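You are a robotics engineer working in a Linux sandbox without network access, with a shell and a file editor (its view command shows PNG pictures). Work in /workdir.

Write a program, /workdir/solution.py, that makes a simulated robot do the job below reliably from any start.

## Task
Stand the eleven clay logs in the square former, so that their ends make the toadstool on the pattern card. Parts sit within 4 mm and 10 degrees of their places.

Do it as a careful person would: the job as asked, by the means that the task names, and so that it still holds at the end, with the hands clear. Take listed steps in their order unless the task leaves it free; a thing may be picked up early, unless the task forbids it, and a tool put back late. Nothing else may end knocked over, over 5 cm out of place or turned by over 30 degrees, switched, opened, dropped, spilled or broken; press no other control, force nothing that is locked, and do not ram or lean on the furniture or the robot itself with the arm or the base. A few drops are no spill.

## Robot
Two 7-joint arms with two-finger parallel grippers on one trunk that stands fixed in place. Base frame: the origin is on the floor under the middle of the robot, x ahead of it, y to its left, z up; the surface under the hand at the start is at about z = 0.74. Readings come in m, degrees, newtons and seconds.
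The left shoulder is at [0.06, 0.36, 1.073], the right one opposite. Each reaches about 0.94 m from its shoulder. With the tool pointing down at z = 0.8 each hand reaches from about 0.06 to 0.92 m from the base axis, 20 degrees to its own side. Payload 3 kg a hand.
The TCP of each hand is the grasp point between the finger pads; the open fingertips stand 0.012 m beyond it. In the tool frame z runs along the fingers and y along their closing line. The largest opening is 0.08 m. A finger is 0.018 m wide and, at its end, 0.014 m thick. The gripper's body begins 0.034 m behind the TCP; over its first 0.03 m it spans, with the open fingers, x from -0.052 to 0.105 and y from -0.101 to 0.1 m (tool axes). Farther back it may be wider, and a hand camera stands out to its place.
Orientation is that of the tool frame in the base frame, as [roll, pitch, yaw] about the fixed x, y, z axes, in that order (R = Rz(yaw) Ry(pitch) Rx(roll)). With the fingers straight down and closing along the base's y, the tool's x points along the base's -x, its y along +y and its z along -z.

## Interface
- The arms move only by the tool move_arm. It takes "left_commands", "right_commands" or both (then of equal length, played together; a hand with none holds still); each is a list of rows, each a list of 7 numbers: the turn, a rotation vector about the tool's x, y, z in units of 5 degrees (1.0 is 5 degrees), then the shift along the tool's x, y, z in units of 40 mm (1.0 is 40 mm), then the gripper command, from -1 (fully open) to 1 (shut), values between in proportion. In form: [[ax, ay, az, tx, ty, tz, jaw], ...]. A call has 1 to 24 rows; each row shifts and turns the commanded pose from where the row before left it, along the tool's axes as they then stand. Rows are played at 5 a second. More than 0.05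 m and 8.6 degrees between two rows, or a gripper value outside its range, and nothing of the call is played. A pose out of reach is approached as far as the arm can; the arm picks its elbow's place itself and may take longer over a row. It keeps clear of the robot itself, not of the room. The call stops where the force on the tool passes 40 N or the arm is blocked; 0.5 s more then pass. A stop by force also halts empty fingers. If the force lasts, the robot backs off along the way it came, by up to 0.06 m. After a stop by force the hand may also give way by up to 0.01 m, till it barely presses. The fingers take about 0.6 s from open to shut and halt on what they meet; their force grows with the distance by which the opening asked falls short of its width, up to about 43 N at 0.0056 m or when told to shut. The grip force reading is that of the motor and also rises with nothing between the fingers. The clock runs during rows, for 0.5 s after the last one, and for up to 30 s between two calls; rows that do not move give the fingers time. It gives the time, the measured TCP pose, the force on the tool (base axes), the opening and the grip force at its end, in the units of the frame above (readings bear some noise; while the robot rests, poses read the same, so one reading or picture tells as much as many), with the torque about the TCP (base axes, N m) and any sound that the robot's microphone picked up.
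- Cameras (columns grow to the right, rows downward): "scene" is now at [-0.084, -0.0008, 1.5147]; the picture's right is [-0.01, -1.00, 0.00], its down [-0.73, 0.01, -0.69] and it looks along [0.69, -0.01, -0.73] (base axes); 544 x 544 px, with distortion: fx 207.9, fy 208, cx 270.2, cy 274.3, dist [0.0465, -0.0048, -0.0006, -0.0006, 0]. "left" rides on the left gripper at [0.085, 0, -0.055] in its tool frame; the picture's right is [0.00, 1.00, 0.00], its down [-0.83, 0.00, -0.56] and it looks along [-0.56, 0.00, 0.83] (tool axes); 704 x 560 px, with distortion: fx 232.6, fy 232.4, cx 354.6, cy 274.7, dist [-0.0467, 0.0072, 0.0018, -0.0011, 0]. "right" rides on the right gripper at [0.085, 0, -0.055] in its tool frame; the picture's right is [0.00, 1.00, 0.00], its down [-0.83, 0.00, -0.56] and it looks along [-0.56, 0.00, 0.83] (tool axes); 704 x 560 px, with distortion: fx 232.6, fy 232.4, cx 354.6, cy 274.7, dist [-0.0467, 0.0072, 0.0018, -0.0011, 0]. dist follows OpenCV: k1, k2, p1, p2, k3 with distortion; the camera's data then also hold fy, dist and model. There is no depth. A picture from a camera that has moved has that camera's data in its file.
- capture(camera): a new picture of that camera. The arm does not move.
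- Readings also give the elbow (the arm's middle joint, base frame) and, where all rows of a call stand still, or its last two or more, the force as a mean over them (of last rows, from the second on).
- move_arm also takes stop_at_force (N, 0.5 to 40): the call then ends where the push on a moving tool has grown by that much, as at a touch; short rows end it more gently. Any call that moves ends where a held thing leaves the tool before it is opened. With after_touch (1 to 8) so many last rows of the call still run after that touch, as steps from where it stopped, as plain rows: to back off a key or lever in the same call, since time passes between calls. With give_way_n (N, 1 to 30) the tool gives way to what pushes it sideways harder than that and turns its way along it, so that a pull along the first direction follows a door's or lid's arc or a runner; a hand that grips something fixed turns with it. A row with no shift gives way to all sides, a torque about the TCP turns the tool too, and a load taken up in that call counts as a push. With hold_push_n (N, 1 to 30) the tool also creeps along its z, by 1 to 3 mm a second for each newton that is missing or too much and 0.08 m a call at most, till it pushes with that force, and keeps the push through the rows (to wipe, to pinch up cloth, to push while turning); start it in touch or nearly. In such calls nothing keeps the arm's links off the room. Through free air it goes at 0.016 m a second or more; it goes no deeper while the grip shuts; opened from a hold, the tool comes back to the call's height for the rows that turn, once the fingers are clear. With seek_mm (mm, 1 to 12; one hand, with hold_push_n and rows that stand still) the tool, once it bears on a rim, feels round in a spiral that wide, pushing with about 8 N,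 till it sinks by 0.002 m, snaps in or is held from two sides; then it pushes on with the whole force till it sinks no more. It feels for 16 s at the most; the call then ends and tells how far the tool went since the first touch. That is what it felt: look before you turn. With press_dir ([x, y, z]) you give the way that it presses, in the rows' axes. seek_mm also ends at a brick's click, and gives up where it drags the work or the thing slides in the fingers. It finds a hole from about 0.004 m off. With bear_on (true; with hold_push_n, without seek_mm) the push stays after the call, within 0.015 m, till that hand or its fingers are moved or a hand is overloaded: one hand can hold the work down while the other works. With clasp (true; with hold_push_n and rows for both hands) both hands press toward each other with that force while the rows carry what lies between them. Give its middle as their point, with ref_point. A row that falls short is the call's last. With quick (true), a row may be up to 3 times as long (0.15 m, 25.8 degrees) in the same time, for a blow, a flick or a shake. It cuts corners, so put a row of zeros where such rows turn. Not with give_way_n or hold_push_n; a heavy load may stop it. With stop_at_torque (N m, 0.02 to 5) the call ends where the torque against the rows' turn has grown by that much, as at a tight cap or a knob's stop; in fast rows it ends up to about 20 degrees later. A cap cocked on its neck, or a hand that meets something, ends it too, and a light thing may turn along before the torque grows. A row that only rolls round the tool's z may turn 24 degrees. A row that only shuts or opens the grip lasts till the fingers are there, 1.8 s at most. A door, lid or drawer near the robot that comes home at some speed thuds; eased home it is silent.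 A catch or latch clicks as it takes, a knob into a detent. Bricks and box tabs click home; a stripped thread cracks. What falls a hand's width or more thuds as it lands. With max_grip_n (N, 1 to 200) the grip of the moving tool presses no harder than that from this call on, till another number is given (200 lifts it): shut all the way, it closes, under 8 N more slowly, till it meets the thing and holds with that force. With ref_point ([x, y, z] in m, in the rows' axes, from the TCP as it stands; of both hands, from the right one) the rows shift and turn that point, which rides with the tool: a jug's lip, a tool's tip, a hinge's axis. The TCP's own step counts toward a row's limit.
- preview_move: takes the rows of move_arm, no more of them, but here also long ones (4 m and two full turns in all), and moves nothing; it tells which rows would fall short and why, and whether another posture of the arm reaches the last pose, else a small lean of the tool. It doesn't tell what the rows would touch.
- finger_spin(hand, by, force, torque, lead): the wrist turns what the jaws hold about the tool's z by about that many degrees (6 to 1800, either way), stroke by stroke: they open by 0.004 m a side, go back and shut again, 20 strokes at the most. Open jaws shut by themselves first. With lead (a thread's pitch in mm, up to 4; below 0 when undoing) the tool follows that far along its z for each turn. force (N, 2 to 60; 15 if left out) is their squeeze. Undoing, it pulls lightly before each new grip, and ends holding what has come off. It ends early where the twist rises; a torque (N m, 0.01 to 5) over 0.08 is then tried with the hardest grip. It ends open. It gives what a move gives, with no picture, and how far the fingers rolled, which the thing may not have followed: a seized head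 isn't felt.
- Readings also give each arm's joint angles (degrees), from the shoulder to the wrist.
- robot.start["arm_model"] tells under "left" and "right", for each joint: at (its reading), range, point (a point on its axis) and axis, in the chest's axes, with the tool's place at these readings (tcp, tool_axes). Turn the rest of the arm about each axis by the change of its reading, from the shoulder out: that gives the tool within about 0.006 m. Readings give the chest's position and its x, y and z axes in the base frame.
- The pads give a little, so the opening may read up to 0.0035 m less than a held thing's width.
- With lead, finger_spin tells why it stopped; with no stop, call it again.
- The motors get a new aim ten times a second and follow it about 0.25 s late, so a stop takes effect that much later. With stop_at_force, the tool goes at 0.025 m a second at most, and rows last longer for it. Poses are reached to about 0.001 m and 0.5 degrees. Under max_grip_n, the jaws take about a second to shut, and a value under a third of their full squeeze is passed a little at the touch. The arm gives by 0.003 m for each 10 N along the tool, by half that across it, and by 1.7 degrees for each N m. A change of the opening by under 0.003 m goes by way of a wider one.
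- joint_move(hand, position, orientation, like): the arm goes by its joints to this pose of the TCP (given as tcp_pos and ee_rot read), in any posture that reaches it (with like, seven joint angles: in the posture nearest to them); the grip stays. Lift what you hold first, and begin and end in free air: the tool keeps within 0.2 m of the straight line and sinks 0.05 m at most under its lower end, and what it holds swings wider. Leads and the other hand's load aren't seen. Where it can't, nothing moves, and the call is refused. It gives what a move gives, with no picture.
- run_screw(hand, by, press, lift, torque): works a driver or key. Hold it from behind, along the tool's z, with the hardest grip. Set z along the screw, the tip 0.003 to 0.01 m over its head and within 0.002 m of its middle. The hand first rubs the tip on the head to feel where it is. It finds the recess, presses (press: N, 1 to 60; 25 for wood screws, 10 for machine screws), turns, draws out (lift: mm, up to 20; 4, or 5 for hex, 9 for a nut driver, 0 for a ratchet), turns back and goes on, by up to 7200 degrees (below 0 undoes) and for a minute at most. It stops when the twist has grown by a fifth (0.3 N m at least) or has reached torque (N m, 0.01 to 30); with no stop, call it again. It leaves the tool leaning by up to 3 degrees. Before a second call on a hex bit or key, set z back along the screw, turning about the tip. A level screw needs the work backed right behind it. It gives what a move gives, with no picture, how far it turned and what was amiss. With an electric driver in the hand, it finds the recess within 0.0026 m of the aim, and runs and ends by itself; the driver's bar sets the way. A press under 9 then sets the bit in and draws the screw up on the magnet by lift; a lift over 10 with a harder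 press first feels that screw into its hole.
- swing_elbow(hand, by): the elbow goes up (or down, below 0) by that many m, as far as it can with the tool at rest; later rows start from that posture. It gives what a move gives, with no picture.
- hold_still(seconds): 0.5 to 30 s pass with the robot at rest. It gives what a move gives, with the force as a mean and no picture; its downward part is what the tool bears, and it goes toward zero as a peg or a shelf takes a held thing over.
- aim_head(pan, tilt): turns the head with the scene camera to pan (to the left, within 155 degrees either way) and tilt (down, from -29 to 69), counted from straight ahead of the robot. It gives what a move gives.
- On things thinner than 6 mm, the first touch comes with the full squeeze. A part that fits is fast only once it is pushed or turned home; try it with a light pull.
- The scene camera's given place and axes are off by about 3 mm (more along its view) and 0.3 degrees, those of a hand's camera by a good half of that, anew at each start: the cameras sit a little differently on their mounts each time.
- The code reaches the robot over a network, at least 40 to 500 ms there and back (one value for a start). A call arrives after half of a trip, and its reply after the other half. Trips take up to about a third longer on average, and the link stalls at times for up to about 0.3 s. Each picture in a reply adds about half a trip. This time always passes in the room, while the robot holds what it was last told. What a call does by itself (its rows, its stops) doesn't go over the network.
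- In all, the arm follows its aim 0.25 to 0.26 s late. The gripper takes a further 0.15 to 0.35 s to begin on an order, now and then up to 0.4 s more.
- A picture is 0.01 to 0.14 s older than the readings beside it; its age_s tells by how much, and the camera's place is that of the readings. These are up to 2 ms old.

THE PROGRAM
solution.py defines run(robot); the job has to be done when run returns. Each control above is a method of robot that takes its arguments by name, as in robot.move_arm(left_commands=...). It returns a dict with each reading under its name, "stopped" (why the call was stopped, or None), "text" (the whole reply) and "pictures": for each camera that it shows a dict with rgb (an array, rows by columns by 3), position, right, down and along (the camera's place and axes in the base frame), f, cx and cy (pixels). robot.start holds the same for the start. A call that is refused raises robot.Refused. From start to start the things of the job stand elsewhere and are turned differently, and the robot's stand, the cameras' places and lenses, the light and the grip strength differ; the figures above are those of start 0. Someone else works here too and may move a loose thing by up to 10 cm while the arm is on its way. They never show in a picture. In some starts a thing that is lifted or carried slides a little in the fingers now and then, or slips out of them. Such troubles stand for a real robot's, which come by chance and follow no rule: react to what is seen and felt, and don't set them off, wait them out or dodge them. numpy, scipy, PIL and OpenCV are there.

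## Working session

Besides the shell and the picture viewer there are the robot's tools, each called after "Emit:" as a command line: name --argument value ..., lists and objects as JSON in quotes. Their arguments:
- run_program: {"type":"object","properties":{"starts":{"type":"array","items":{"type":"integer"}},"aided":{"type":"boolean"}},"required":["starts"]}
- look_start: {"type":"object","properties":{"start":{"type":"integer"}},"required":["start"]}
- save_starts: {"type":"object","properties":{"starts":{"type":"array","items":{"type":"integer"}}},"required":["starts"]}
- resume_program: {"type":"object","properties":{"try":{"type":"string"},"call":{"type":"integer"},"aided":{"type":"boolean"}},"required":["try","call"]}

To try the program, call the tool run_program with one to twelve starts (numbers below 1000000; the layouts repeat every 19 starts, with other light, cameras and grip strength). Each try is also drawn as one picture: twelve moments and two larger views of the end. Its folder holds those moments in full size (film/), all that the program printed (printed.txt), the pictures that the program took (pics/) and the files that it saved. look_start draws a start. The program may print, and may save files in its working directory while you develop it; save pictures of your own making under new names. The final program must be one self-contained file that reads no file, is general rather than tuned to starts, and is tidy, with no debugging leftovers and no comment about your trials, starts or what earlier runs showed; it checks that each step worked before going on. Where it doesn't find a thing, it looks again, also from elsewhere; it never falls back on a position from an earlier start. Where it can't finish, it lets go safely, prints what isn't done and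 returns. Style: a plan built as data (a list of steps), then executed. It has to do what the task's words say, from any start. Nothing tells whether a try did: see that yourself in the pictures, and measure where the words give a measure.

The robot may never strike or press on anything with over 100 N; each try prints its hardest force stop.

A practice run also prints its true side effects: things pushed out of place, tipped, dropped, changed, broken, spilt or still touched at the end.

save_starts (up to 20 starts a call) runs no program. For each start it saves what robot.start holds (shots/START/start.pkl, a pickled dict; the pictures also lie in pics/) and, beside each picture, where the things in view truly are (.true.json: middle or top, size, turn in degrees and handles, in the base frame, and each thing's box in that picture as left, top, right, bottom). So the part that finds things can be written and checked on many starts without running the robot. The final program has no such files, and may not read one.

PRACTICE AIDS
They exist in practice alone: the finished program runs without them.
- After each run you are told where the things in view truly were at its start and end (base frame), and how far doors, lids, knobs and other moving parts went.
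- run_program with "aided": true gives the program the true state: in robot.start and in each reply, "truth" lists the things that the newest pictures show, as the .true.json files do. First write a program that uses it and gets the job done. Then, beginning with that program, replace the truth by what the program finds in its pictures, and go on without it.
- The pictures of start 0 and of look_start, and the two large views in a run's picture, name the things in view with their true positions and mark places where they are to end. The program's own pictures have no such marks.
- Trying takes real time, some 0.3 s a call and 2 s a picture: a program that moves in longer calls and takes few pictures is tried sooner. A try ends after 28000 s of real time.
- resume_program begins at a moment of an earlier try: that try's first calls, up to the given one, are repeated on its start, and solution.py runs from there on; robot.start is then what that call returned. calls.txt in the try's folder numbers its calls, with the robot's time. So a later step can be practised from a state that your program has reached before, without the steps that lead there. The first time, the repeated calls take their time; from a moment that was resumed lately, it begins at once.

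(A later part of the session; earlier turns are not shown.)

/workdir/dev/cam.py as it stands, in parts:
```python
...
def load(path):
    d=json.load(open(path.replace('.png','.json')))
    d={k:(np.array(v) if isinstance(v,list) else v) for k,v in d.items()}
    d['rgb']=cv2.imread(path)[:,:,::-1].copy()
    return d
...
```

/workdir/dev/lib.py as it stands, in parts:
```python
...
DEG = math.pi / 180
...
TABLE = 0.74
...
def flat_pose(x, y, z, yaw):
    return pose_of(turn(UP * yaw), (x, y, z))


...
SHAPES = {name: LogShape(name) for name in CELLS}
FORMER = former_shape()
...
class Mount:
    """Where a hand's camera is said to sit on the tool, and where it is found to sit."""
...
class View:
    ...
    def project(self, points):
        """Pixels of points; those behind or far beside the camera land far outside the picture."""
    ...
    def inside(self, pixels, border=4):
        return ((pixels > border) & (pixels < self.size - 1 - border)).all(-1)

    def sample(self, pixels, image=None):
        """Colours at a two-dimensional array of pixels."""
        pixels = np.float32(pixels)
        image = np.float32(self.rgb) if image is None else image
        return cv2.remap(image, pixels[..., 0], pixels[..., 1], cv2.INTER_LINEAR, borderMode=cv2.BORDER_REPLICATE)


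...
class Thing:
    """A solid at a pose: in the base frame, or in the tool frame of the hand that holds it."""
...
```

Emit:
run_program --starts '[29,30,31,32,33,34,35,36,37]' --aided true

```text
start 29: the program ran to its end; ended at 26 s after 14 calls; force stops 0; side effects: none; picture: runs/008_start29/film.png
truly, at the start (base frame, m): square cane former middle [0.643, -0.013, 0.756], turned 101.0 degrees; dark green clay log middle [0.489, -0.109, 0.76], turned -13.0 degrees; light green clay log middle [0.557, 0.124, 0.76], turned 54.0 degrees; small blue clay log middle [0.756, -0.048, 0.76], turned 24.0 degrees; cream clay log middle [0.726, -0.155, 0.76], turned -122.0 degrees; large blue clay log middle [0.801, -0.27, 0.76], turned 154.0 degrees; brown clay log middle [0.531, -0.046, 0.76], turned -62.0 degrees; small red clay log middle [0.761, 0.008, 0.76], turned 123.0 degrees; large red clay log middle [0.527, 0.219, 0.76], turned -129.0 degrees; medium red clay log middle [0.634, 0.097, 0.76], turned -85.0 degrees; yellow clay log middle [0.424, 0.067, 0.76], turned 106.0 degrees; curved blue clay log middle [0.622, -0.125, 0.76], turned 54.0 degrees; blue garden seat middle [0.599, 0.36, 0.755], turned -102.0 degrees; picket fence middle [0.652, 0.357, 0.755], turned -84.0 degrees; stone well middle [0.537, 0.36, 0.75], turned -90.0 degrees; tiny purple toadstool middle [0.469, 0.362, 0.758], turned -90.0 degrees
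truly, at the end (base frame, m): square cane former middle [0.643, -0.013, 0.756], turned 101.0 degrees; dark green clay log middle [0.489, -0.109, 0.76], turned -13.0 degrees; light green clay log middle [0.557, 0.124, 0.76], turned 54.0 degrees; small blue clay log middle [0.756, -0.048, 0.76], turned 24.0 degrees; cream clay log middle [0.726, -0.155, 0.76], turned -122.0 degrees; large blue clay log middle [0.801, -0.27, 0.76], turned 154.0 degrees; brown clay log middle [0.531, -0.046, 0.76], turned -62.0 degrees; small red clay log middle [0.761, 0.008, 0.76], turned 123.0 degrees; large red clay log middle [0.527, 0.219, 0.76], turned -129.0 degrees; medium red clay log middle [0.634, 0.097, 0.76], turned -85.0 degrees; yellow clay log middle [0.424, 0.067, 0.76], turned 106.0 degrees; curved blue clay log middle [0.622, -0.125, 0.76], turned 54.0 degrees; baking pin middle [0.622, -0.385, 0.818], turned -90.0 degrees; pattern card middle [0.902, 0.056, 0.873], turned -93.0 degrees; baking pin middle [0.672, -0.385, 0.818], turned -90.0 degrees; picket fence middle [0.652, 0.357, 0.755], turned -84.0 degrees

start 30: the program ran to its end; ended at 25 s after 14 calls; force stops 0; side effects: none; picture: runs/008_start30/film.png
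truly, at the start (base frame, m): square cane former middle [0.688, -0.001, 0.756], turned -67.0 degrees; dark green clay log middle [0.629, 0.15, 0.76], turned -38.0 degrees; light green clay log middle [0.825, -0.097, 0.76], turned 74.0 degrees; small blue clay log middle [0.802, -0.02, 0.76], turned 41.0 degrees; cream clay log middle [0.748, 0.174, 0.76], turned 82.0 degrees; large blue clay log middle [0.566, 0.04, 0.76], turned 2.0 degrees; brown clay log middle [0.737, 0.115, 0.76], turned -179.0 degrees; small red clay log middle [0.712, 0.288, 0.76], turned -92.0 degrees; large red clay log middle [0.817, 0.271, 0.76], turned -59.0 degrees; medium red clay log middle [0.473, 0.08, 0.76], turned 61.0 degrees; yellow clay log middle [0.576, 0.09, 0.76], turned -82.0 degrees; curved blue clay log middle [0.709, -0.111, 0.76], turned -82.0 degrees; baking pin middle [0.672, -0.335, 0.818], turned -90.0 degrees; baking pin middle [0.722, -0.335, 0.818], turned -90.0 degrees; stone well middle [0.587, 0.41, 0.75], turned -90.0 degrees; blue garden seat middle [0.649, 0.41, 0.755], turned -102.0 degrees
truly, at the end (base frame, m): square cane former middle [0.688, -0.001, 0.756], turned -67.0 degrees; dark green clay log middle [0.629, 0.15, 0.76], turned -38.0 degrees; light green clay log middle [0.825, -0.097, 0.76], turned 74.0 degrees; small blue clay log middle [0.802, -0.02, 0.76], turned 41.0 degrees; cream clay log middle [0.748, 0.174, 0.76], turned 82.0 degrees; large blue clay log middle [0.566, 0.04, 0.76], turned 2.0 degrees; brown clay log middle [0.737, 0.115, 0.76], turned -179.0 degrees; small red clay log middle [0.712, 0.288, 0.76], turned -92.0 degrees; large red clay log middle [0.817, 0.271, 0.76], turned -59.0 degrees; medium red clay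 log middle [0.473, 0.08, 0.76], turned 61.0 degrees; yellow clay log middle [0.576, 0.09, 0.76], turned -82.0 degrees; curved blue clay log middle [0.709, -0.111, 0.76], turned -82.0 degrees; baking pin middle [0.672, -0.335, 0.818], turned -90.0 degrees; baking pin middle [0.722, -0.335, 0.818], turned -90.0 degrees; pattern card middle [0.971, 0.029, 0.873], turned -92.0 degrees; drilled pin block middle [0.722, -0.335, 0.754], turned -90.0 degrees

start 31: the program ran to its end; ended at 24 s after 14 calls; force stops 0; side effects: none; picture: runs/008_start31/film.png
truly, at the start (base frame, m): square cane former middle [0.626, -0.081, 0.756], turned 13.0 degrees; dark green clay log middle [0.647, -0.354, 0.76], turned 108.0 degrees; light green clay log middle [0.664, 0.029, 0.76], turned 21.0 degrees; small blue clay log middle [0.483, 0.051, 0.76], turned -127.0 degrees; cream clay log middle [0.745, -0.044, 0.76], turned -153.0 degrees; large blue clay log middle [0.729, -0.193, 0.76], turned -104.0 degrees; brown clay log middle [0.715, 0.034, 0.76], turned -69.0 degrees; small red clay log middle [0.558, -0.18, 0.76], turned 76.0 degrees; large red clay log middle [0.477, -0.104, 0.76], turned -68.0 degrees; medium red clay log middle [0.628, -0.274, 0.76], turned -98.0 degrees; yellow clay log middle [0.592, 0.024, 0.76], turned -167.0 degrees; curved blue clay log middle [0.51, -0.181, 0.76], turned 35.0 degrees; baking pin middle [0.622, -0.485, 0.818], turned -90.0 degrees; picket fence middle [0.652, 0.257, 0.755], turned -84.0 degrees; baking pin middle [0.672, -0.485, 0.818], turned -90.0 degrees; blue garden seat middle [0.599, 0.26, 0.755], turned -102.0 degrees
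truly, at the end (base frame, m): square cane former middle [0.626, -0.081, 0.756], turned 13.0 degrees; dark green clay log middle [0.647, -0.354, 0.76], turned 108.0 degrees; light green clay log middle [0.664, 0.029, 0.76], turned 21.0 degrees; small blue clay log middle [0.483, 0.051, 0.76], turned -127.0 degrees; cream clay log middle [0.745, -0.044, 0.76], turned -153.0 degrees; large blue clay log middle [0.729, -0.193, 0.76], turned -104.0 degrees; brown clay log middle [0.715, 0.034, 0.76], turned -69.0 degrees; small red clay log middle [0.558, -0.18, 0.76], turned 76.0 degrees; large red clay log middle [0.477, -0.104, 0.76], turned -68.0 degrees; medium red clay log middle [0.628, -0.274, 0.76], turned -98.0 degrees; yellow clay log middle [0.592, 0.024, 0.76], turned -167.0 degrees; curved blue clay log middle [0.51, -0.181, 0.76], turned 35.0 degrees; picket fence middle [0.652, 0.257, 0.755], turned -84.0 degrees; blue garden seat middle [0.599, 0.26, 0.755], turned -102.0 degrees; picket fence middle [0.699, 0.257, 0.755], turned -95.0 degrees; stone well middle [0.537, 0.26, 0.75], turned -90.0 degrees

start 32: the program ran to its end; ended at 27 s after 14 calls; force stops 0; side effects: none; picture: runs/008_start32/film.png
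truly, at the start (base frame, m): square cane former middle [0.7, -0.086, 0.756], turned 154.0 degrees; dark green clay log middle [0.517, 0.005, 0.76], turned -40.0 degrees; light green clay log middle [0.582, 0.116, 0.76], turned 74.0 degrees; small blue clay log middle [0.635, 0.134, 0.76], turned 88.0 degrees; cream clay log middle [0.567, -0.118, 0.76], turned -148.0 degrees; large blue clay log middle [0.692, -0.29, 0.76], turned 157.0 degrees; brown clay log middle [0.453, -0.164, 0.76], turned 14.0 degrees; small red clay log middle [0.538, -0.3, 0.76], turned 80.0 degrees; large red clay log middle [0.455, 0.008, 0.76], turned -95.0 degrees; medium red clay log middle [0.53, -0.191, 0.76], turned -21.0 degrees; yellow clay log middle [0.752, 0.066, 0.76], turned -66.0 degrees; curved blue clay log middle [0.703, -0.227, 0.76], turned -159.0 degrees; stone well middle [0.537, 0.26, 0.75], turned -90.0 degrees; tiny purple toadstool middle [0.469, 0.262, 0.758], turned -90.0 degrees; blue garden seat middle [0.599, 0.26, 0.755], turned -102.0 degrees; baking pin middle [0.622, -0.485, 0.818], turned -90.0 degrees
truly, at the end (base frame, m): square cane former middle [0.7, -0.086, 0.756], turned 154.0 degrees; dark green clay log middle [0.517, 0.005, 0.76], turned -40.0 degrees; light green clay log middle [0.582, 0.116, 0.76], turned 74.0 degrees; small blue clay log middle [0.635, 0.134, 0.76], turned 88.0 degrees; cream clay log middle [0.567, -0.118, 0.76], turned -148.0 degrees; large blue clay log middle [0.692, -0.29, 0.76], turned 157.0 degrees; brown clay log middle [0.453, -0.164, 0.76], turned 14.0 degrees; small red clay log middle [0.538, -0.3, 0.76], turned 80.0 degrees; large red clay log middle [0.455, 0.008, 0.76], turned -95.0 degrees;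 medium red clay log middle [0.53, -0.191, 0.76], turned -21.0 degrees; yellow clay log middle [0.752, 0.066, 0.76], turned -66.0 degrees; curved blue clay log middle [0.703, -0.227, 0.76], turned -159.0 degrees; picket fence middle [0.652, 0.257, 0.755], turned -84.0 degrees; blue garden seat middle [0.599, 0.26, 0.755], turned -102.0 degrees; picket fence middle [0.699, 0.257, 0.755], turned -95.0 degrees; stone well middle [0.537, 0.26, 0.75], turned -90.0 degrees

start 33: the program ran to its end; ended at 21 s after 14 calls; force stops 0; side effects: none; picture: runs/008_start33/film.png
truly, at the start (base frame, m): square cane former middle [0.534, -0.193, 0.756], turned 35.0 degrees; dark green clay log middle [0.646, -0.227, 0.76], turned -66.0 degrees; light green clay log middle [0.746, 0.112, 0.76], turned -129.0 degrees; small blue clay log middle [0.731, -0.072, 0.76], turned 16.0 degrees; cream clay log middle [0.785, -0.088, 0.76], turned 127.0 degrees; large blue clay log middle [0.683, -0.053, 0.76], turned -179.0 degrees; brown clay log middle [0.759, 0.043, 0.76], turned -121.0 degrees; small red clay log middle [0.724, -0.254, 0.76], turned -105.0 degrees; large red clay log middle [0.637, 0.153, 0.76], turned 107.0 degrees; medium red clay log middle [0.83, -0.148, 0.76], turned 29.0 degrees; yellow clay log middle [0.681, -0.145, 0.76], turned 122.0 degrees; curved blue clay log middle [0.831, -0.241, 0.76], turned -121.0 degrees; baking pin middle [0.672, -0.435, 0.818], turned -90.0 degrees; tiny purple toadstool middle [0.519, 0.312, 0.758], turned -90.0 degrees; stone well middle [0.587, 0.31, 0.75], turned -90.0 degrees; baking pin middle [0.722, -0.435, 0.818], turned -90.0 degrees
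truly, at the end (base frame, m): square cane former middle [0.534, -0.193, 0.756], turned 35.0 degrees; dark green clay log middle [0.646, -0.227, 0.76], turned -66.0 degrees; light green clay log middle [0.746, 0.112, 0.76], turned -129.0 degrees; small blue clay log middle [0.731, -0.072, 0.76], turned 16.0 degrees; cream clay log middle [0.785, -0.088, 0.76], turned 127.0 degrees; large blue clay log middle [0.683, -0.053, 0.76], turned -179.0 degrees; brown clay log middle [0.759, 0.043, 0.76], turned -121.0 degrees; small red clay log middle [0.724, -0.254, 0.76], turned -105.0 degrees; large red clay log middle [0.637, 0.153, 0.76], turned 107.0 degrees; medium red clay log middle [0.83, -0.148, 0.76], turned 29.0 degrees; yellow clay log middle [0.681, -0.145, 0.76], turned 122.0 degrees; curved blue clay log middle [0.831, -0.241, 0.76], turned -121.0 degrees; blue garden seat middle [0.649, 0.31, 0.755], turned -102.0 degrees; picket fence middle [0.702, 0.307, 0.755], turned -84.0 degrees; stone well middle [0.587, 0.31, 0.75], turned -90.0 degrees; picket fence middle [0.749, 0.307, 0.755], turned -95.0 degrees

start 34: the program ran to its end; ended at 21 s after 14 calls; force stops 0; side effects: none; picture: runs/008_start34/film.png
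truly, at the start (base frame, m): square cane former middle [0.749, 0.052, 0.756], turned -20.0 degrees; dark green clay log middle [0.547, 0.026, 0.76], turned 176.0 degrees; light green clay log middle [0.679, 0.225, 0.76], turned -22.0 degrees; small blue clay log middle [0.606, 0.186, 0.76], turned -65.0 degrees; cream clay log middle [0.754, -0.073, 0.76], turned -94.0 degrees; large blue clay log middle [0.884, -0.024, 0.76], turned -59.0 degrees; brown clay log middle [0.871, 0.183, 0.76], turned 117.0 degrees; small red clay log middle [0.73, 0.235, 0.76], turned 110.0 degrees; large red clay log middle [0.768, -0.182, 0.76], turned 101.0 degrees; medium red clay log middle [0.815, -0.094, 0.76], turned -40.0 degrees; yellow clay log middle [0.681, -0.093, 0.76], turned -63.0 degrees; curved blue clay log middle [0.771, -0.29, 0.76], turned 143.0 degrees; tiny purple toadstool middle [0.569, 0.362, 0.758], turned -90.0 degrees; tiny yellow toadstool middle [0.582, 0.427, 0.758], turned -90.0 degrees; stone well middle [0.637, 0.36, 0.75], turned -90.0 degrees; tiny orange toadstool middle [0.532, 0.497, 0.758], turned -90.0 degrees
truly, at the end (base frame, m): square cane former middle [0.749, 0.052, 0.756], turned -20.0 degrees; dark green clay log middle [0.547, 0.026, 0.76], turned 176.0 degrees; light green clay log middle [0.679, 0.225, 0.76], turned -22.0 degrees; small blue clay log middle [0.606, 0.186, 0.76], turned -65.0 degrees; cream clay log middle [0.754, -0.073, 0.76], turned -94.0 degrees; large blue clay log middle [0.884, -0.024, 0.76], turned -59.0 degrees; brown clay log middle [0.871, 0.183, 0.76], turned 117.0 degrees; small red clay log middle [0.73, 0.235, 0.76], turned 110.0 degrees; large red clay log middle [0.768, -0.182, 0.76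], turned 101.0 degrees; medium red clay log middle [0.815, -0.094, 0.76], turned -40.0 degrees; yellow clay log middle [0.681, -0.093, 0.76], turned -63.0 degrees; curved blue clay log middle [0.771, -0.29, 0.76], turned 143.0 degrees; stone well middle [0.637, 0.36, 0.75], turned -90.0 degrees; blue garden seat middle [0.699, 0.36, 0.755], turned -102.0 degrees; tiny purple toadstool middle [0.569, 0.362, 0.758], turned -90.0 degrees; baking pin middle [0.722, -0.385, 0.818], turned -90.0 degrees

start 35: the program ran to its end; ended at 27 s after 14 calls; force stops 0; side effects: none; picture: runs/008_start35/film.png
truly, at the start (base frame, m): square cane former middle [0.736, -0.116, 0.756], turned -113.0 degrees; dark green clay log middle [0.846, -0.056, 0.76], turned 75.0 degrees; light green clay log middle [0.675, 0.098, 0.76], turned 133.0 degrees; small blue clay log middle [0.696, 0.032, 0.76], turned -85.0 degrees; cream clay log middle [0.738, 0.154, 0.76], turned -150.0 degrees; large blue clay log middle [0.62, -0.265, 0.76], turned -174.0 degrees; brown clay log middle [0.801, 0.029, 0.76], turned 135.0 degrees; small red clay log middle [0.532, -0.159, 0.76], turned 126.0 degrees; large red clay log middle [0.522, 0.054, 0.76], turned -8.0 degrees; medium red clay log middle [0.738, -0.292, 0.76], turned 15.0 degrees; yellow clay log middle [0.609, -0.041, 0.76], turned -21.0 degrees; curved blue clay log middle [0.739, -0.373, 0.76], turned 52.0 degrees; baking pin middle [0.672, -0.485, 0.818], turned -90.0 degrees; tiny purple toadstool middle [0.519, 0.262, 0.758], turned -90.0 degrees; baking pin middle [0.722, -0.485, 0.818], turned -90.0 degrees; stone well middle [0.587, 0.26, 0.75], turned -90.0 degrees
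truly, at the end (base frame, m): square cane former middle [0.736, -0.116, 0.756], turned -113.0 degrees; dark green clay log middle [0.846, -0.056, 0.76], turned 75.0 degrees; light green clay log middle [0.675, 0.098, 0.76], turned 133.0 degrees; small blue clay log middle [0.696, 0.032, 0.76], turned -85.0 degrees; cream clay log middle [0.738, 0.154, 0.76], turned -150.0 degrees; large blue clay log middle [0.62, -0.265, 0.76], turned -174.0 degrees; brown clay log middle [0.801, 0.029, 0.76], turned 135.0 degrees; small red clay log middle [0.532, -0.159, 0.76], turned 126.0 degrees; large red clay log middle [0.522, 0.054, 0.76], turned -8.0 degrees; medium red clay log middle [0.738, -0.292, 0.76], turned 15.0 degrees; yellow clay log middle [0.609, -0.041, 0.76], turned -21.0 degrees; curved blue clay log middle [0.739, -0.373, 0.76], turned 52.0 degrees; blue garden seat middle [0.649, 0.26, 0.755], turned -102.0 degrees; picket fence middle [0.702, 0.257, 0.755], turned -84.0 degrees; stone well middle [0.587, 0.26, 0.75], turned -90.0 degrees; picket fence middle [0.749, 0.257, 0.755], turned -95.0 degrees

start 36: the program ran to its end; ended at 22 s after 14 calls; force stops 0; side effects: none; picture: runs/008_start36/film.png
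truly, at the start (base frame, m): square cane former middle [0.569, 0.004, 0.756], turned -169.0 degrees; dark green clay log middle [0.677, -0.123, 0.76], turned 88.0 degrees; light green clay log middle [0.759, 0.01, 0.76], turned 142.0 degrees; small blue clay log middle [0.741, 0.159, 0.76], turned 176.0 degrees; cream clay log middle [0.454, -0.096, 0.76], turned 41.0 degrees; large blue clay log middle [0.784, -0.149, 0.76], turned -130.0 degrees; brown clay log middle [0.533, 0.101, 0.76], turned -5.0 degrees; small red clay log middle [0.698, 0.215, 0.76], turned -140.0 degrees; large red clay log middle [0.81, 0.106, 0.76], turned 30.0 degrees; medium red clay log middle [0.589, -0.152, 0.76], turned 150.0 degrees; yellow clay log middle [0.671, 0.001, 0.76], turned 38.0 degrees; curved blue clay log middle [0.635, 0.139, 0.76], turned -99.0 degrees; tiny purple toadstool middle [0.519, 0.312, 0.758], turned -90.0 degrees; baking pin middle [0.672, -0.435, 0.818], turned -90.0 degrees; stone well middle [0.587, 0.31, 0.75], turned -90.0 degrees; tiny yellow toadstool middle [0.532, 0.377, 0.758], turned -90.0 degrees
truly, at the end (base frame, m): square cane former middle [0.569, 0.004, 0.756], turned -169.0 degrees; dark green clay log middle [0.677, -0.123, 0.76], turned 88.0 degrees; light green clay log middle [0.759, 0.01, 0.76], turned 142.0 degrees; small blue clay log middle [0.741, 0.159, 0.76], turned 176.0 degrees; cream clay log middle [0.454, -0.096, 0.76], turned 41.0 degrees; large blue clay log middle [0.784, -0.149, 0.76], turned -130.0 degrees; brown clay log middle [0.533, 0.101, 0.76], turned -5.0 degrees; small red clay log middle [0.698, 0.215, 0.76], turned -140.0 degrees; large red clay log middle [0.81, 0.106, 0.76], turned 30.0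 degrees; medium red clay log middle [0.589, -0.152, 0.76], turned 150.0 degrees; yellow clay log middle [0.671, 0.001, 0.76], turned 38.0 degrees; curved blue clay log middle [0.635, 0.139, 0.76], turned -99.0 degrees; blue garden seat middle [0.649, 0.31, 0.755], turned -102.0 degrees; picket fence middle [0.702, 0.307, 0.755], turned -84.0 degrees; stone well middle [0.587, 0.31, 0.75], turned -90.0 degrees; picket fence middle [0.749, 0.307, 0.755], turned -95.0 degrees

start 37: the program ran to its end; ended at 25 s after 14 calls; force stops 0; side effects: none; picture: runs/008_start37/film.png
truly, at the start (base frame, m): square cane former middle [0.762, -0.265, 0.756], turned 95.0 degrees; dark green clay log middle [0.676, 0.162, 0.76], turned -154.0 degrees; light green clay log middle [0.52, -0.093, 0.76], turned -10.0 degrees; small blue clay log middle [0.789, 0.068, 0.76], turned -117.0 degrees; cream clay log middle [0.837, 0.154, 0.76], turned 130.0 degrees; large blue clay log middle [0.635, -0.003, 0.76], turned -54.0 degrees; brown clay log middle [0.753, 0.19, 0.76], turned 94.0 degrees; small red clay log middle [0.75, -0.119, 0.76], turned -35.0 degrees; large red clay log middle [0.562, 0.002, 0.76], turned 22.0 degrees; medium red clay log middle [0.61, 0.066, 0.76], turned 60.0 degrees; yellow clay log middle [0.707, -0.007, 0.76], turned 116.0 degrees; curved blue clay log middle [0.602, -0.145, 0.76], turned 23.0 degrees; baking pin middle [0.672, -0.435, 0.818], turned -90.0 degrees; baking pin middle [0.722, -0.435, 0.818], turned -90.0 degrees; drilled pin block middle [0.722, -0.435, 0.754], turned -90.0 degrees; baking pin middle [0.772, -0.435, 0.818], turned -90.0 degrees
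truly, at the end (base frame, m): square cane former middle [0.762, -0.265, 0.756], turned 95.0 degrees; dark green clay log middle [0.676, 0.162, 0.76], turned -154.0 degrees; light green clay log middle [0.52, -0.093, 0.76], turned -10.0 degrees; small blue clay log middle [0.789, 0.068, 0.76], turned -117.0 degrees; cream clay log middle [0.837, 0.154, 0.76], turned 130.0 degrees; large blue clay log middle [0.635, -0.003, 0.76], turned -54.0 degrees; brown clay log middle [0.753, 0.19, 0.76], turned 94.0 degrees; small red clay log middle [0.75, -0.119, 0.76], turned -35.0 degrees; large red clay log middle [0.562, 0.002, 0.76], turned 22.0 degrees; medium red clay log middle [0.61, 0.066, 0.76], turned 60.0 degrees; yellow clay log middle [0.707, -0.007, 0.76], turned 116.0 degrees; curved blue clay log middle [0.602, -0.145, 0.76], turned 23.0 degrees; blue garden seat middle [0.649, 0.31, 0.755], turned -102.0 degrees; picket fence middle [0.702, 0.307, 0.755], turned -84.0 degrees; stone well middle [0.587, 0.31, 0.75], turned -90.0 degrees; picket fence middle [0.749, 0.307, 0.755], turned -95.0 degrees
```

```bash
cd /workdir; cat runs/00[78]*/printed.txt; python3 - <<'E'
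import sys,pickle,glob; sys.path.insert(0,'dev')
from lib import *
seen={}
for f in sorted(glob.glob('runs/00[78]*/views.pkl')):
    for d in pickle.load(open(f,'rb')):
        if d[0]!='other':
            for t in d[6]:
                if 'log' not in t['name'] and 'former' not in t['name']:
                    if 'card' in t['name'] and (f,t['name']) not in seen: print(f[5:17],t['name'],t['centre'],t['size'],t['yaw'],t['tilt'])
                    seen[f,t['name']]=t
print({k[1]:(v['size'],v['foot_top_z']) for k,v in seen.items()})
D=pickle.load(open('runs/007_start0/views.pkl','rb'))
H=[d for d in D if d[0]=='hand']; O=[d for d in D if d[0]=='other']
out=[]
for d,o in zip(H,O):
    v=View(d[2],d[4],Mount(d[5]),d[3]); im=np.clip(v.rgb*1.4,0,255).astype(np.uint8).copy(); 
    out.append(im[::-1,::-1,::-1])
cv2.imwrite('v/a.png',np.hstack(out))
E
```

```text
007_start22/ pattern card [0.926, 0.012, 0.873] [0.42, 0.193, 0.265] -89.0 0
007_start24/ pattern card [0.976, 0.045, 0.873] [0.42, 0.193, 0.265] -90.0 0
007_start26/ pattern card [0.975, 0.118, 0.873] [0.42, 0.193, 0.265] -91.0 0
007_start27/ pattern card [0.926, 0.045, 0.873] [0.42, 0.193, 0.265] -90.0 0
008_start29/ pattern card [0.902, 0.056, 0.873] [0.42, 0.193, 0.265] -93.0 0
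008_start30/ pattern card [0.971, 0.029, 0.873] [0.42, 0.193, 0.265] -92.0 0
{'tiny purple toadstool': ([0.028, 0.028, 0.036], [0.74, 0.776]), 'tiny yellow toadstool': ([0.028, 0.028, 0.036], [0.74, 0.776]), 'stone well': ([0.029, 0.029, 0.02], [0.74, 0.76]), 'baking pin': ([0.012, 0.012, 0.136], [0.75, 0.886]), 'orange snail': ([0.034, 0.012, 0.032], [0.74, 0.772]), 'blue garden seat': ([0.036, 0.016, 0.03], [0.74, 0.77]), 'picket fence': ([0.048, 0.012, 0.03], [0.74, 0.77]), 'drilled pin block': ([0.06, 0.15, 0.028], [0.74, 0.768]), 'tiny orange toadstool': ([0.028, 0.028, 0.036], [0.74, 0.776]), 'pattern card': ([0.42, 0.193, 0.265], [0.74, 1.005]), 'steel baking rack': ([0.1, 0.17, 0.046], [0.74, 0.786])}
```

View /workdir/v/a.png

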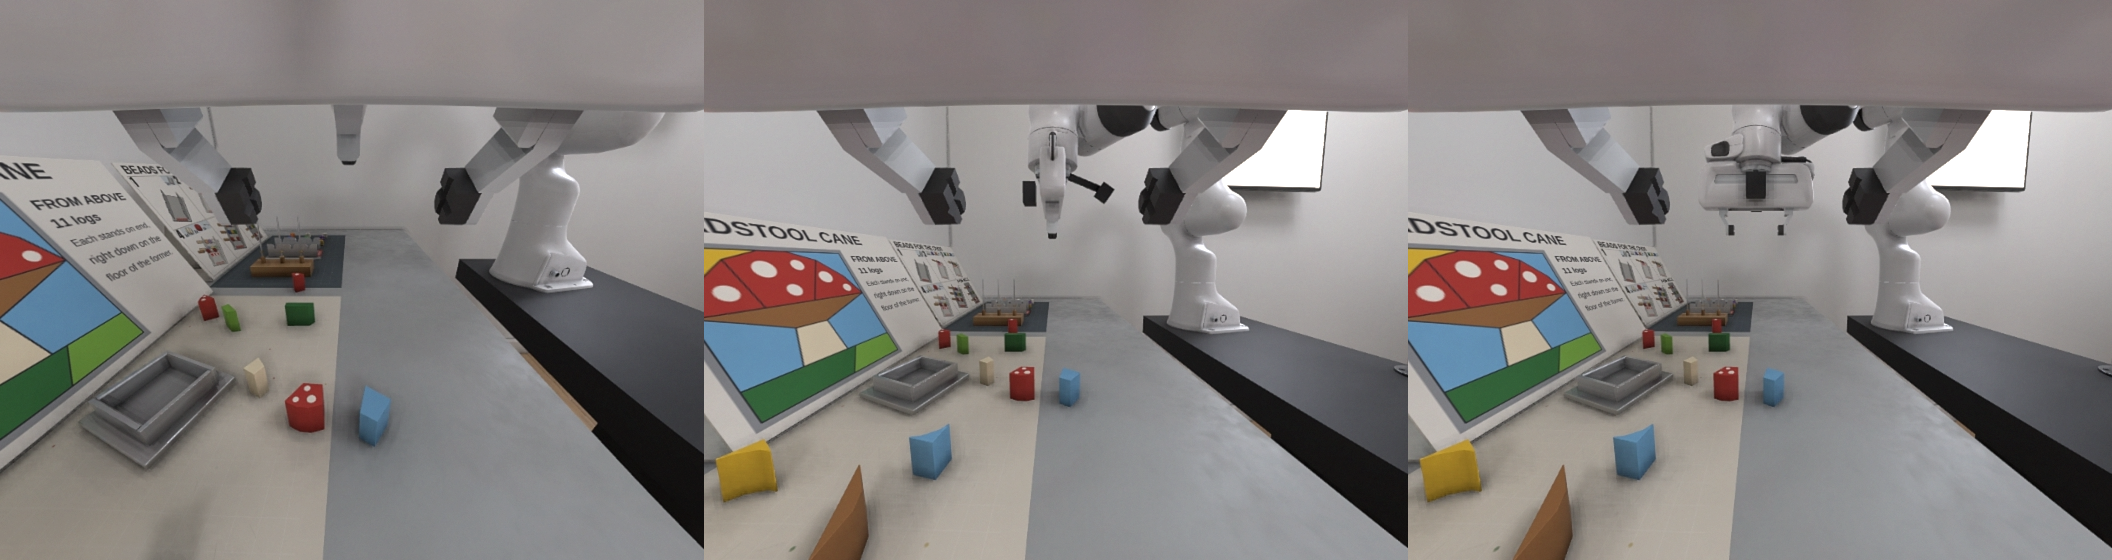

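```bash
cd /workdir; cat > dev/data.py <<'E'
import sys,pickle,glob; sys.path.insert(0,'/workdir/dev')
from lib import *
np.set_printoptions(suppress=True,linewidth=200)
FILES=sorted(glob.glob('/workdir/runs/00[78]*/views.pkl'),key=lambda f:int(f.split('start')[1].split('/')[0]))
def true_thing(t):
    if 'former' in t['name']: return Thing(FORMER,flat_pose(*t['centre'][:2],TABLE,t['yaw']*DEG))
    s=SHAPES[t['name'][:-9]]; mid=(s.outline.max(0)+s.outline.min(0))/2
    return Thing(s,flat_pose(*t['centre'][:2],TABLE,t['yaw']*DEG)@flat_pose(-mid[0],-mid[1],0,0))
def survey(i):
    D=[d for d in pickle.load(open(FILES[i],'rb')) if d[0]=='survey']
    M={d[1]:Mount(d[5]) for d in D}
    V=[View(d[2],d[4],M[d[1]],d[3]) for d in D]
    T={t['name']:t for d in D for t in d[6]}
    return V,T,{n.replace(' clay log',''):true_thing(t) for n,t in T.items() if 'log' in n or 'former' in n}
E
python3 - <<'E'
import sys; sys.path.insert(0,'dev')
from data import *
out=[]
for i in (0,5,10,15):
    V,T,th=survey(i)
    xs=np.arange(1.05,0.3,-0.0015); ys=np.arange(0.65,-0.65,-0.0015)
    X=np.stack([*np.meshgrid(xs,ys,indexing='ij'),np.full((len(xs),len(ys)),0.74)],-1)
    im=np.zeros(X.shape,np.float32)
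    for v,side in ((V[1],-1),(V[4],1),(V[0],-1),(V[3],1)):
        uv=v.project(X); ok=v.inside(uv)&(uv[...,1]<450)&(X[...,1]*side>(0 if v in (V[1],V[4]) else 0.2))
        im[ok]=v.sample(uv)[ok]
    im=np.clip(im*1.3,0,255).astype(np.uint8)
    for x in np.arange(.4,1.05,.1):
        for y in np.arange(-.6,.61,.1): cv2.circle(im,(int((0.65-y)/.0015),int((1.05-x)/.0015)),2,(255,0,0) if abs(y)>.01 and abs(x-.8)>.01 else (0,0,255),-1)
    out.append(im[:,:,::-1])
cv2.imwrite('v/a.png',np.vstack([np.hstack(out[:2]),np.hstack(out[2:])]))
E
```

```text
(no output)
```

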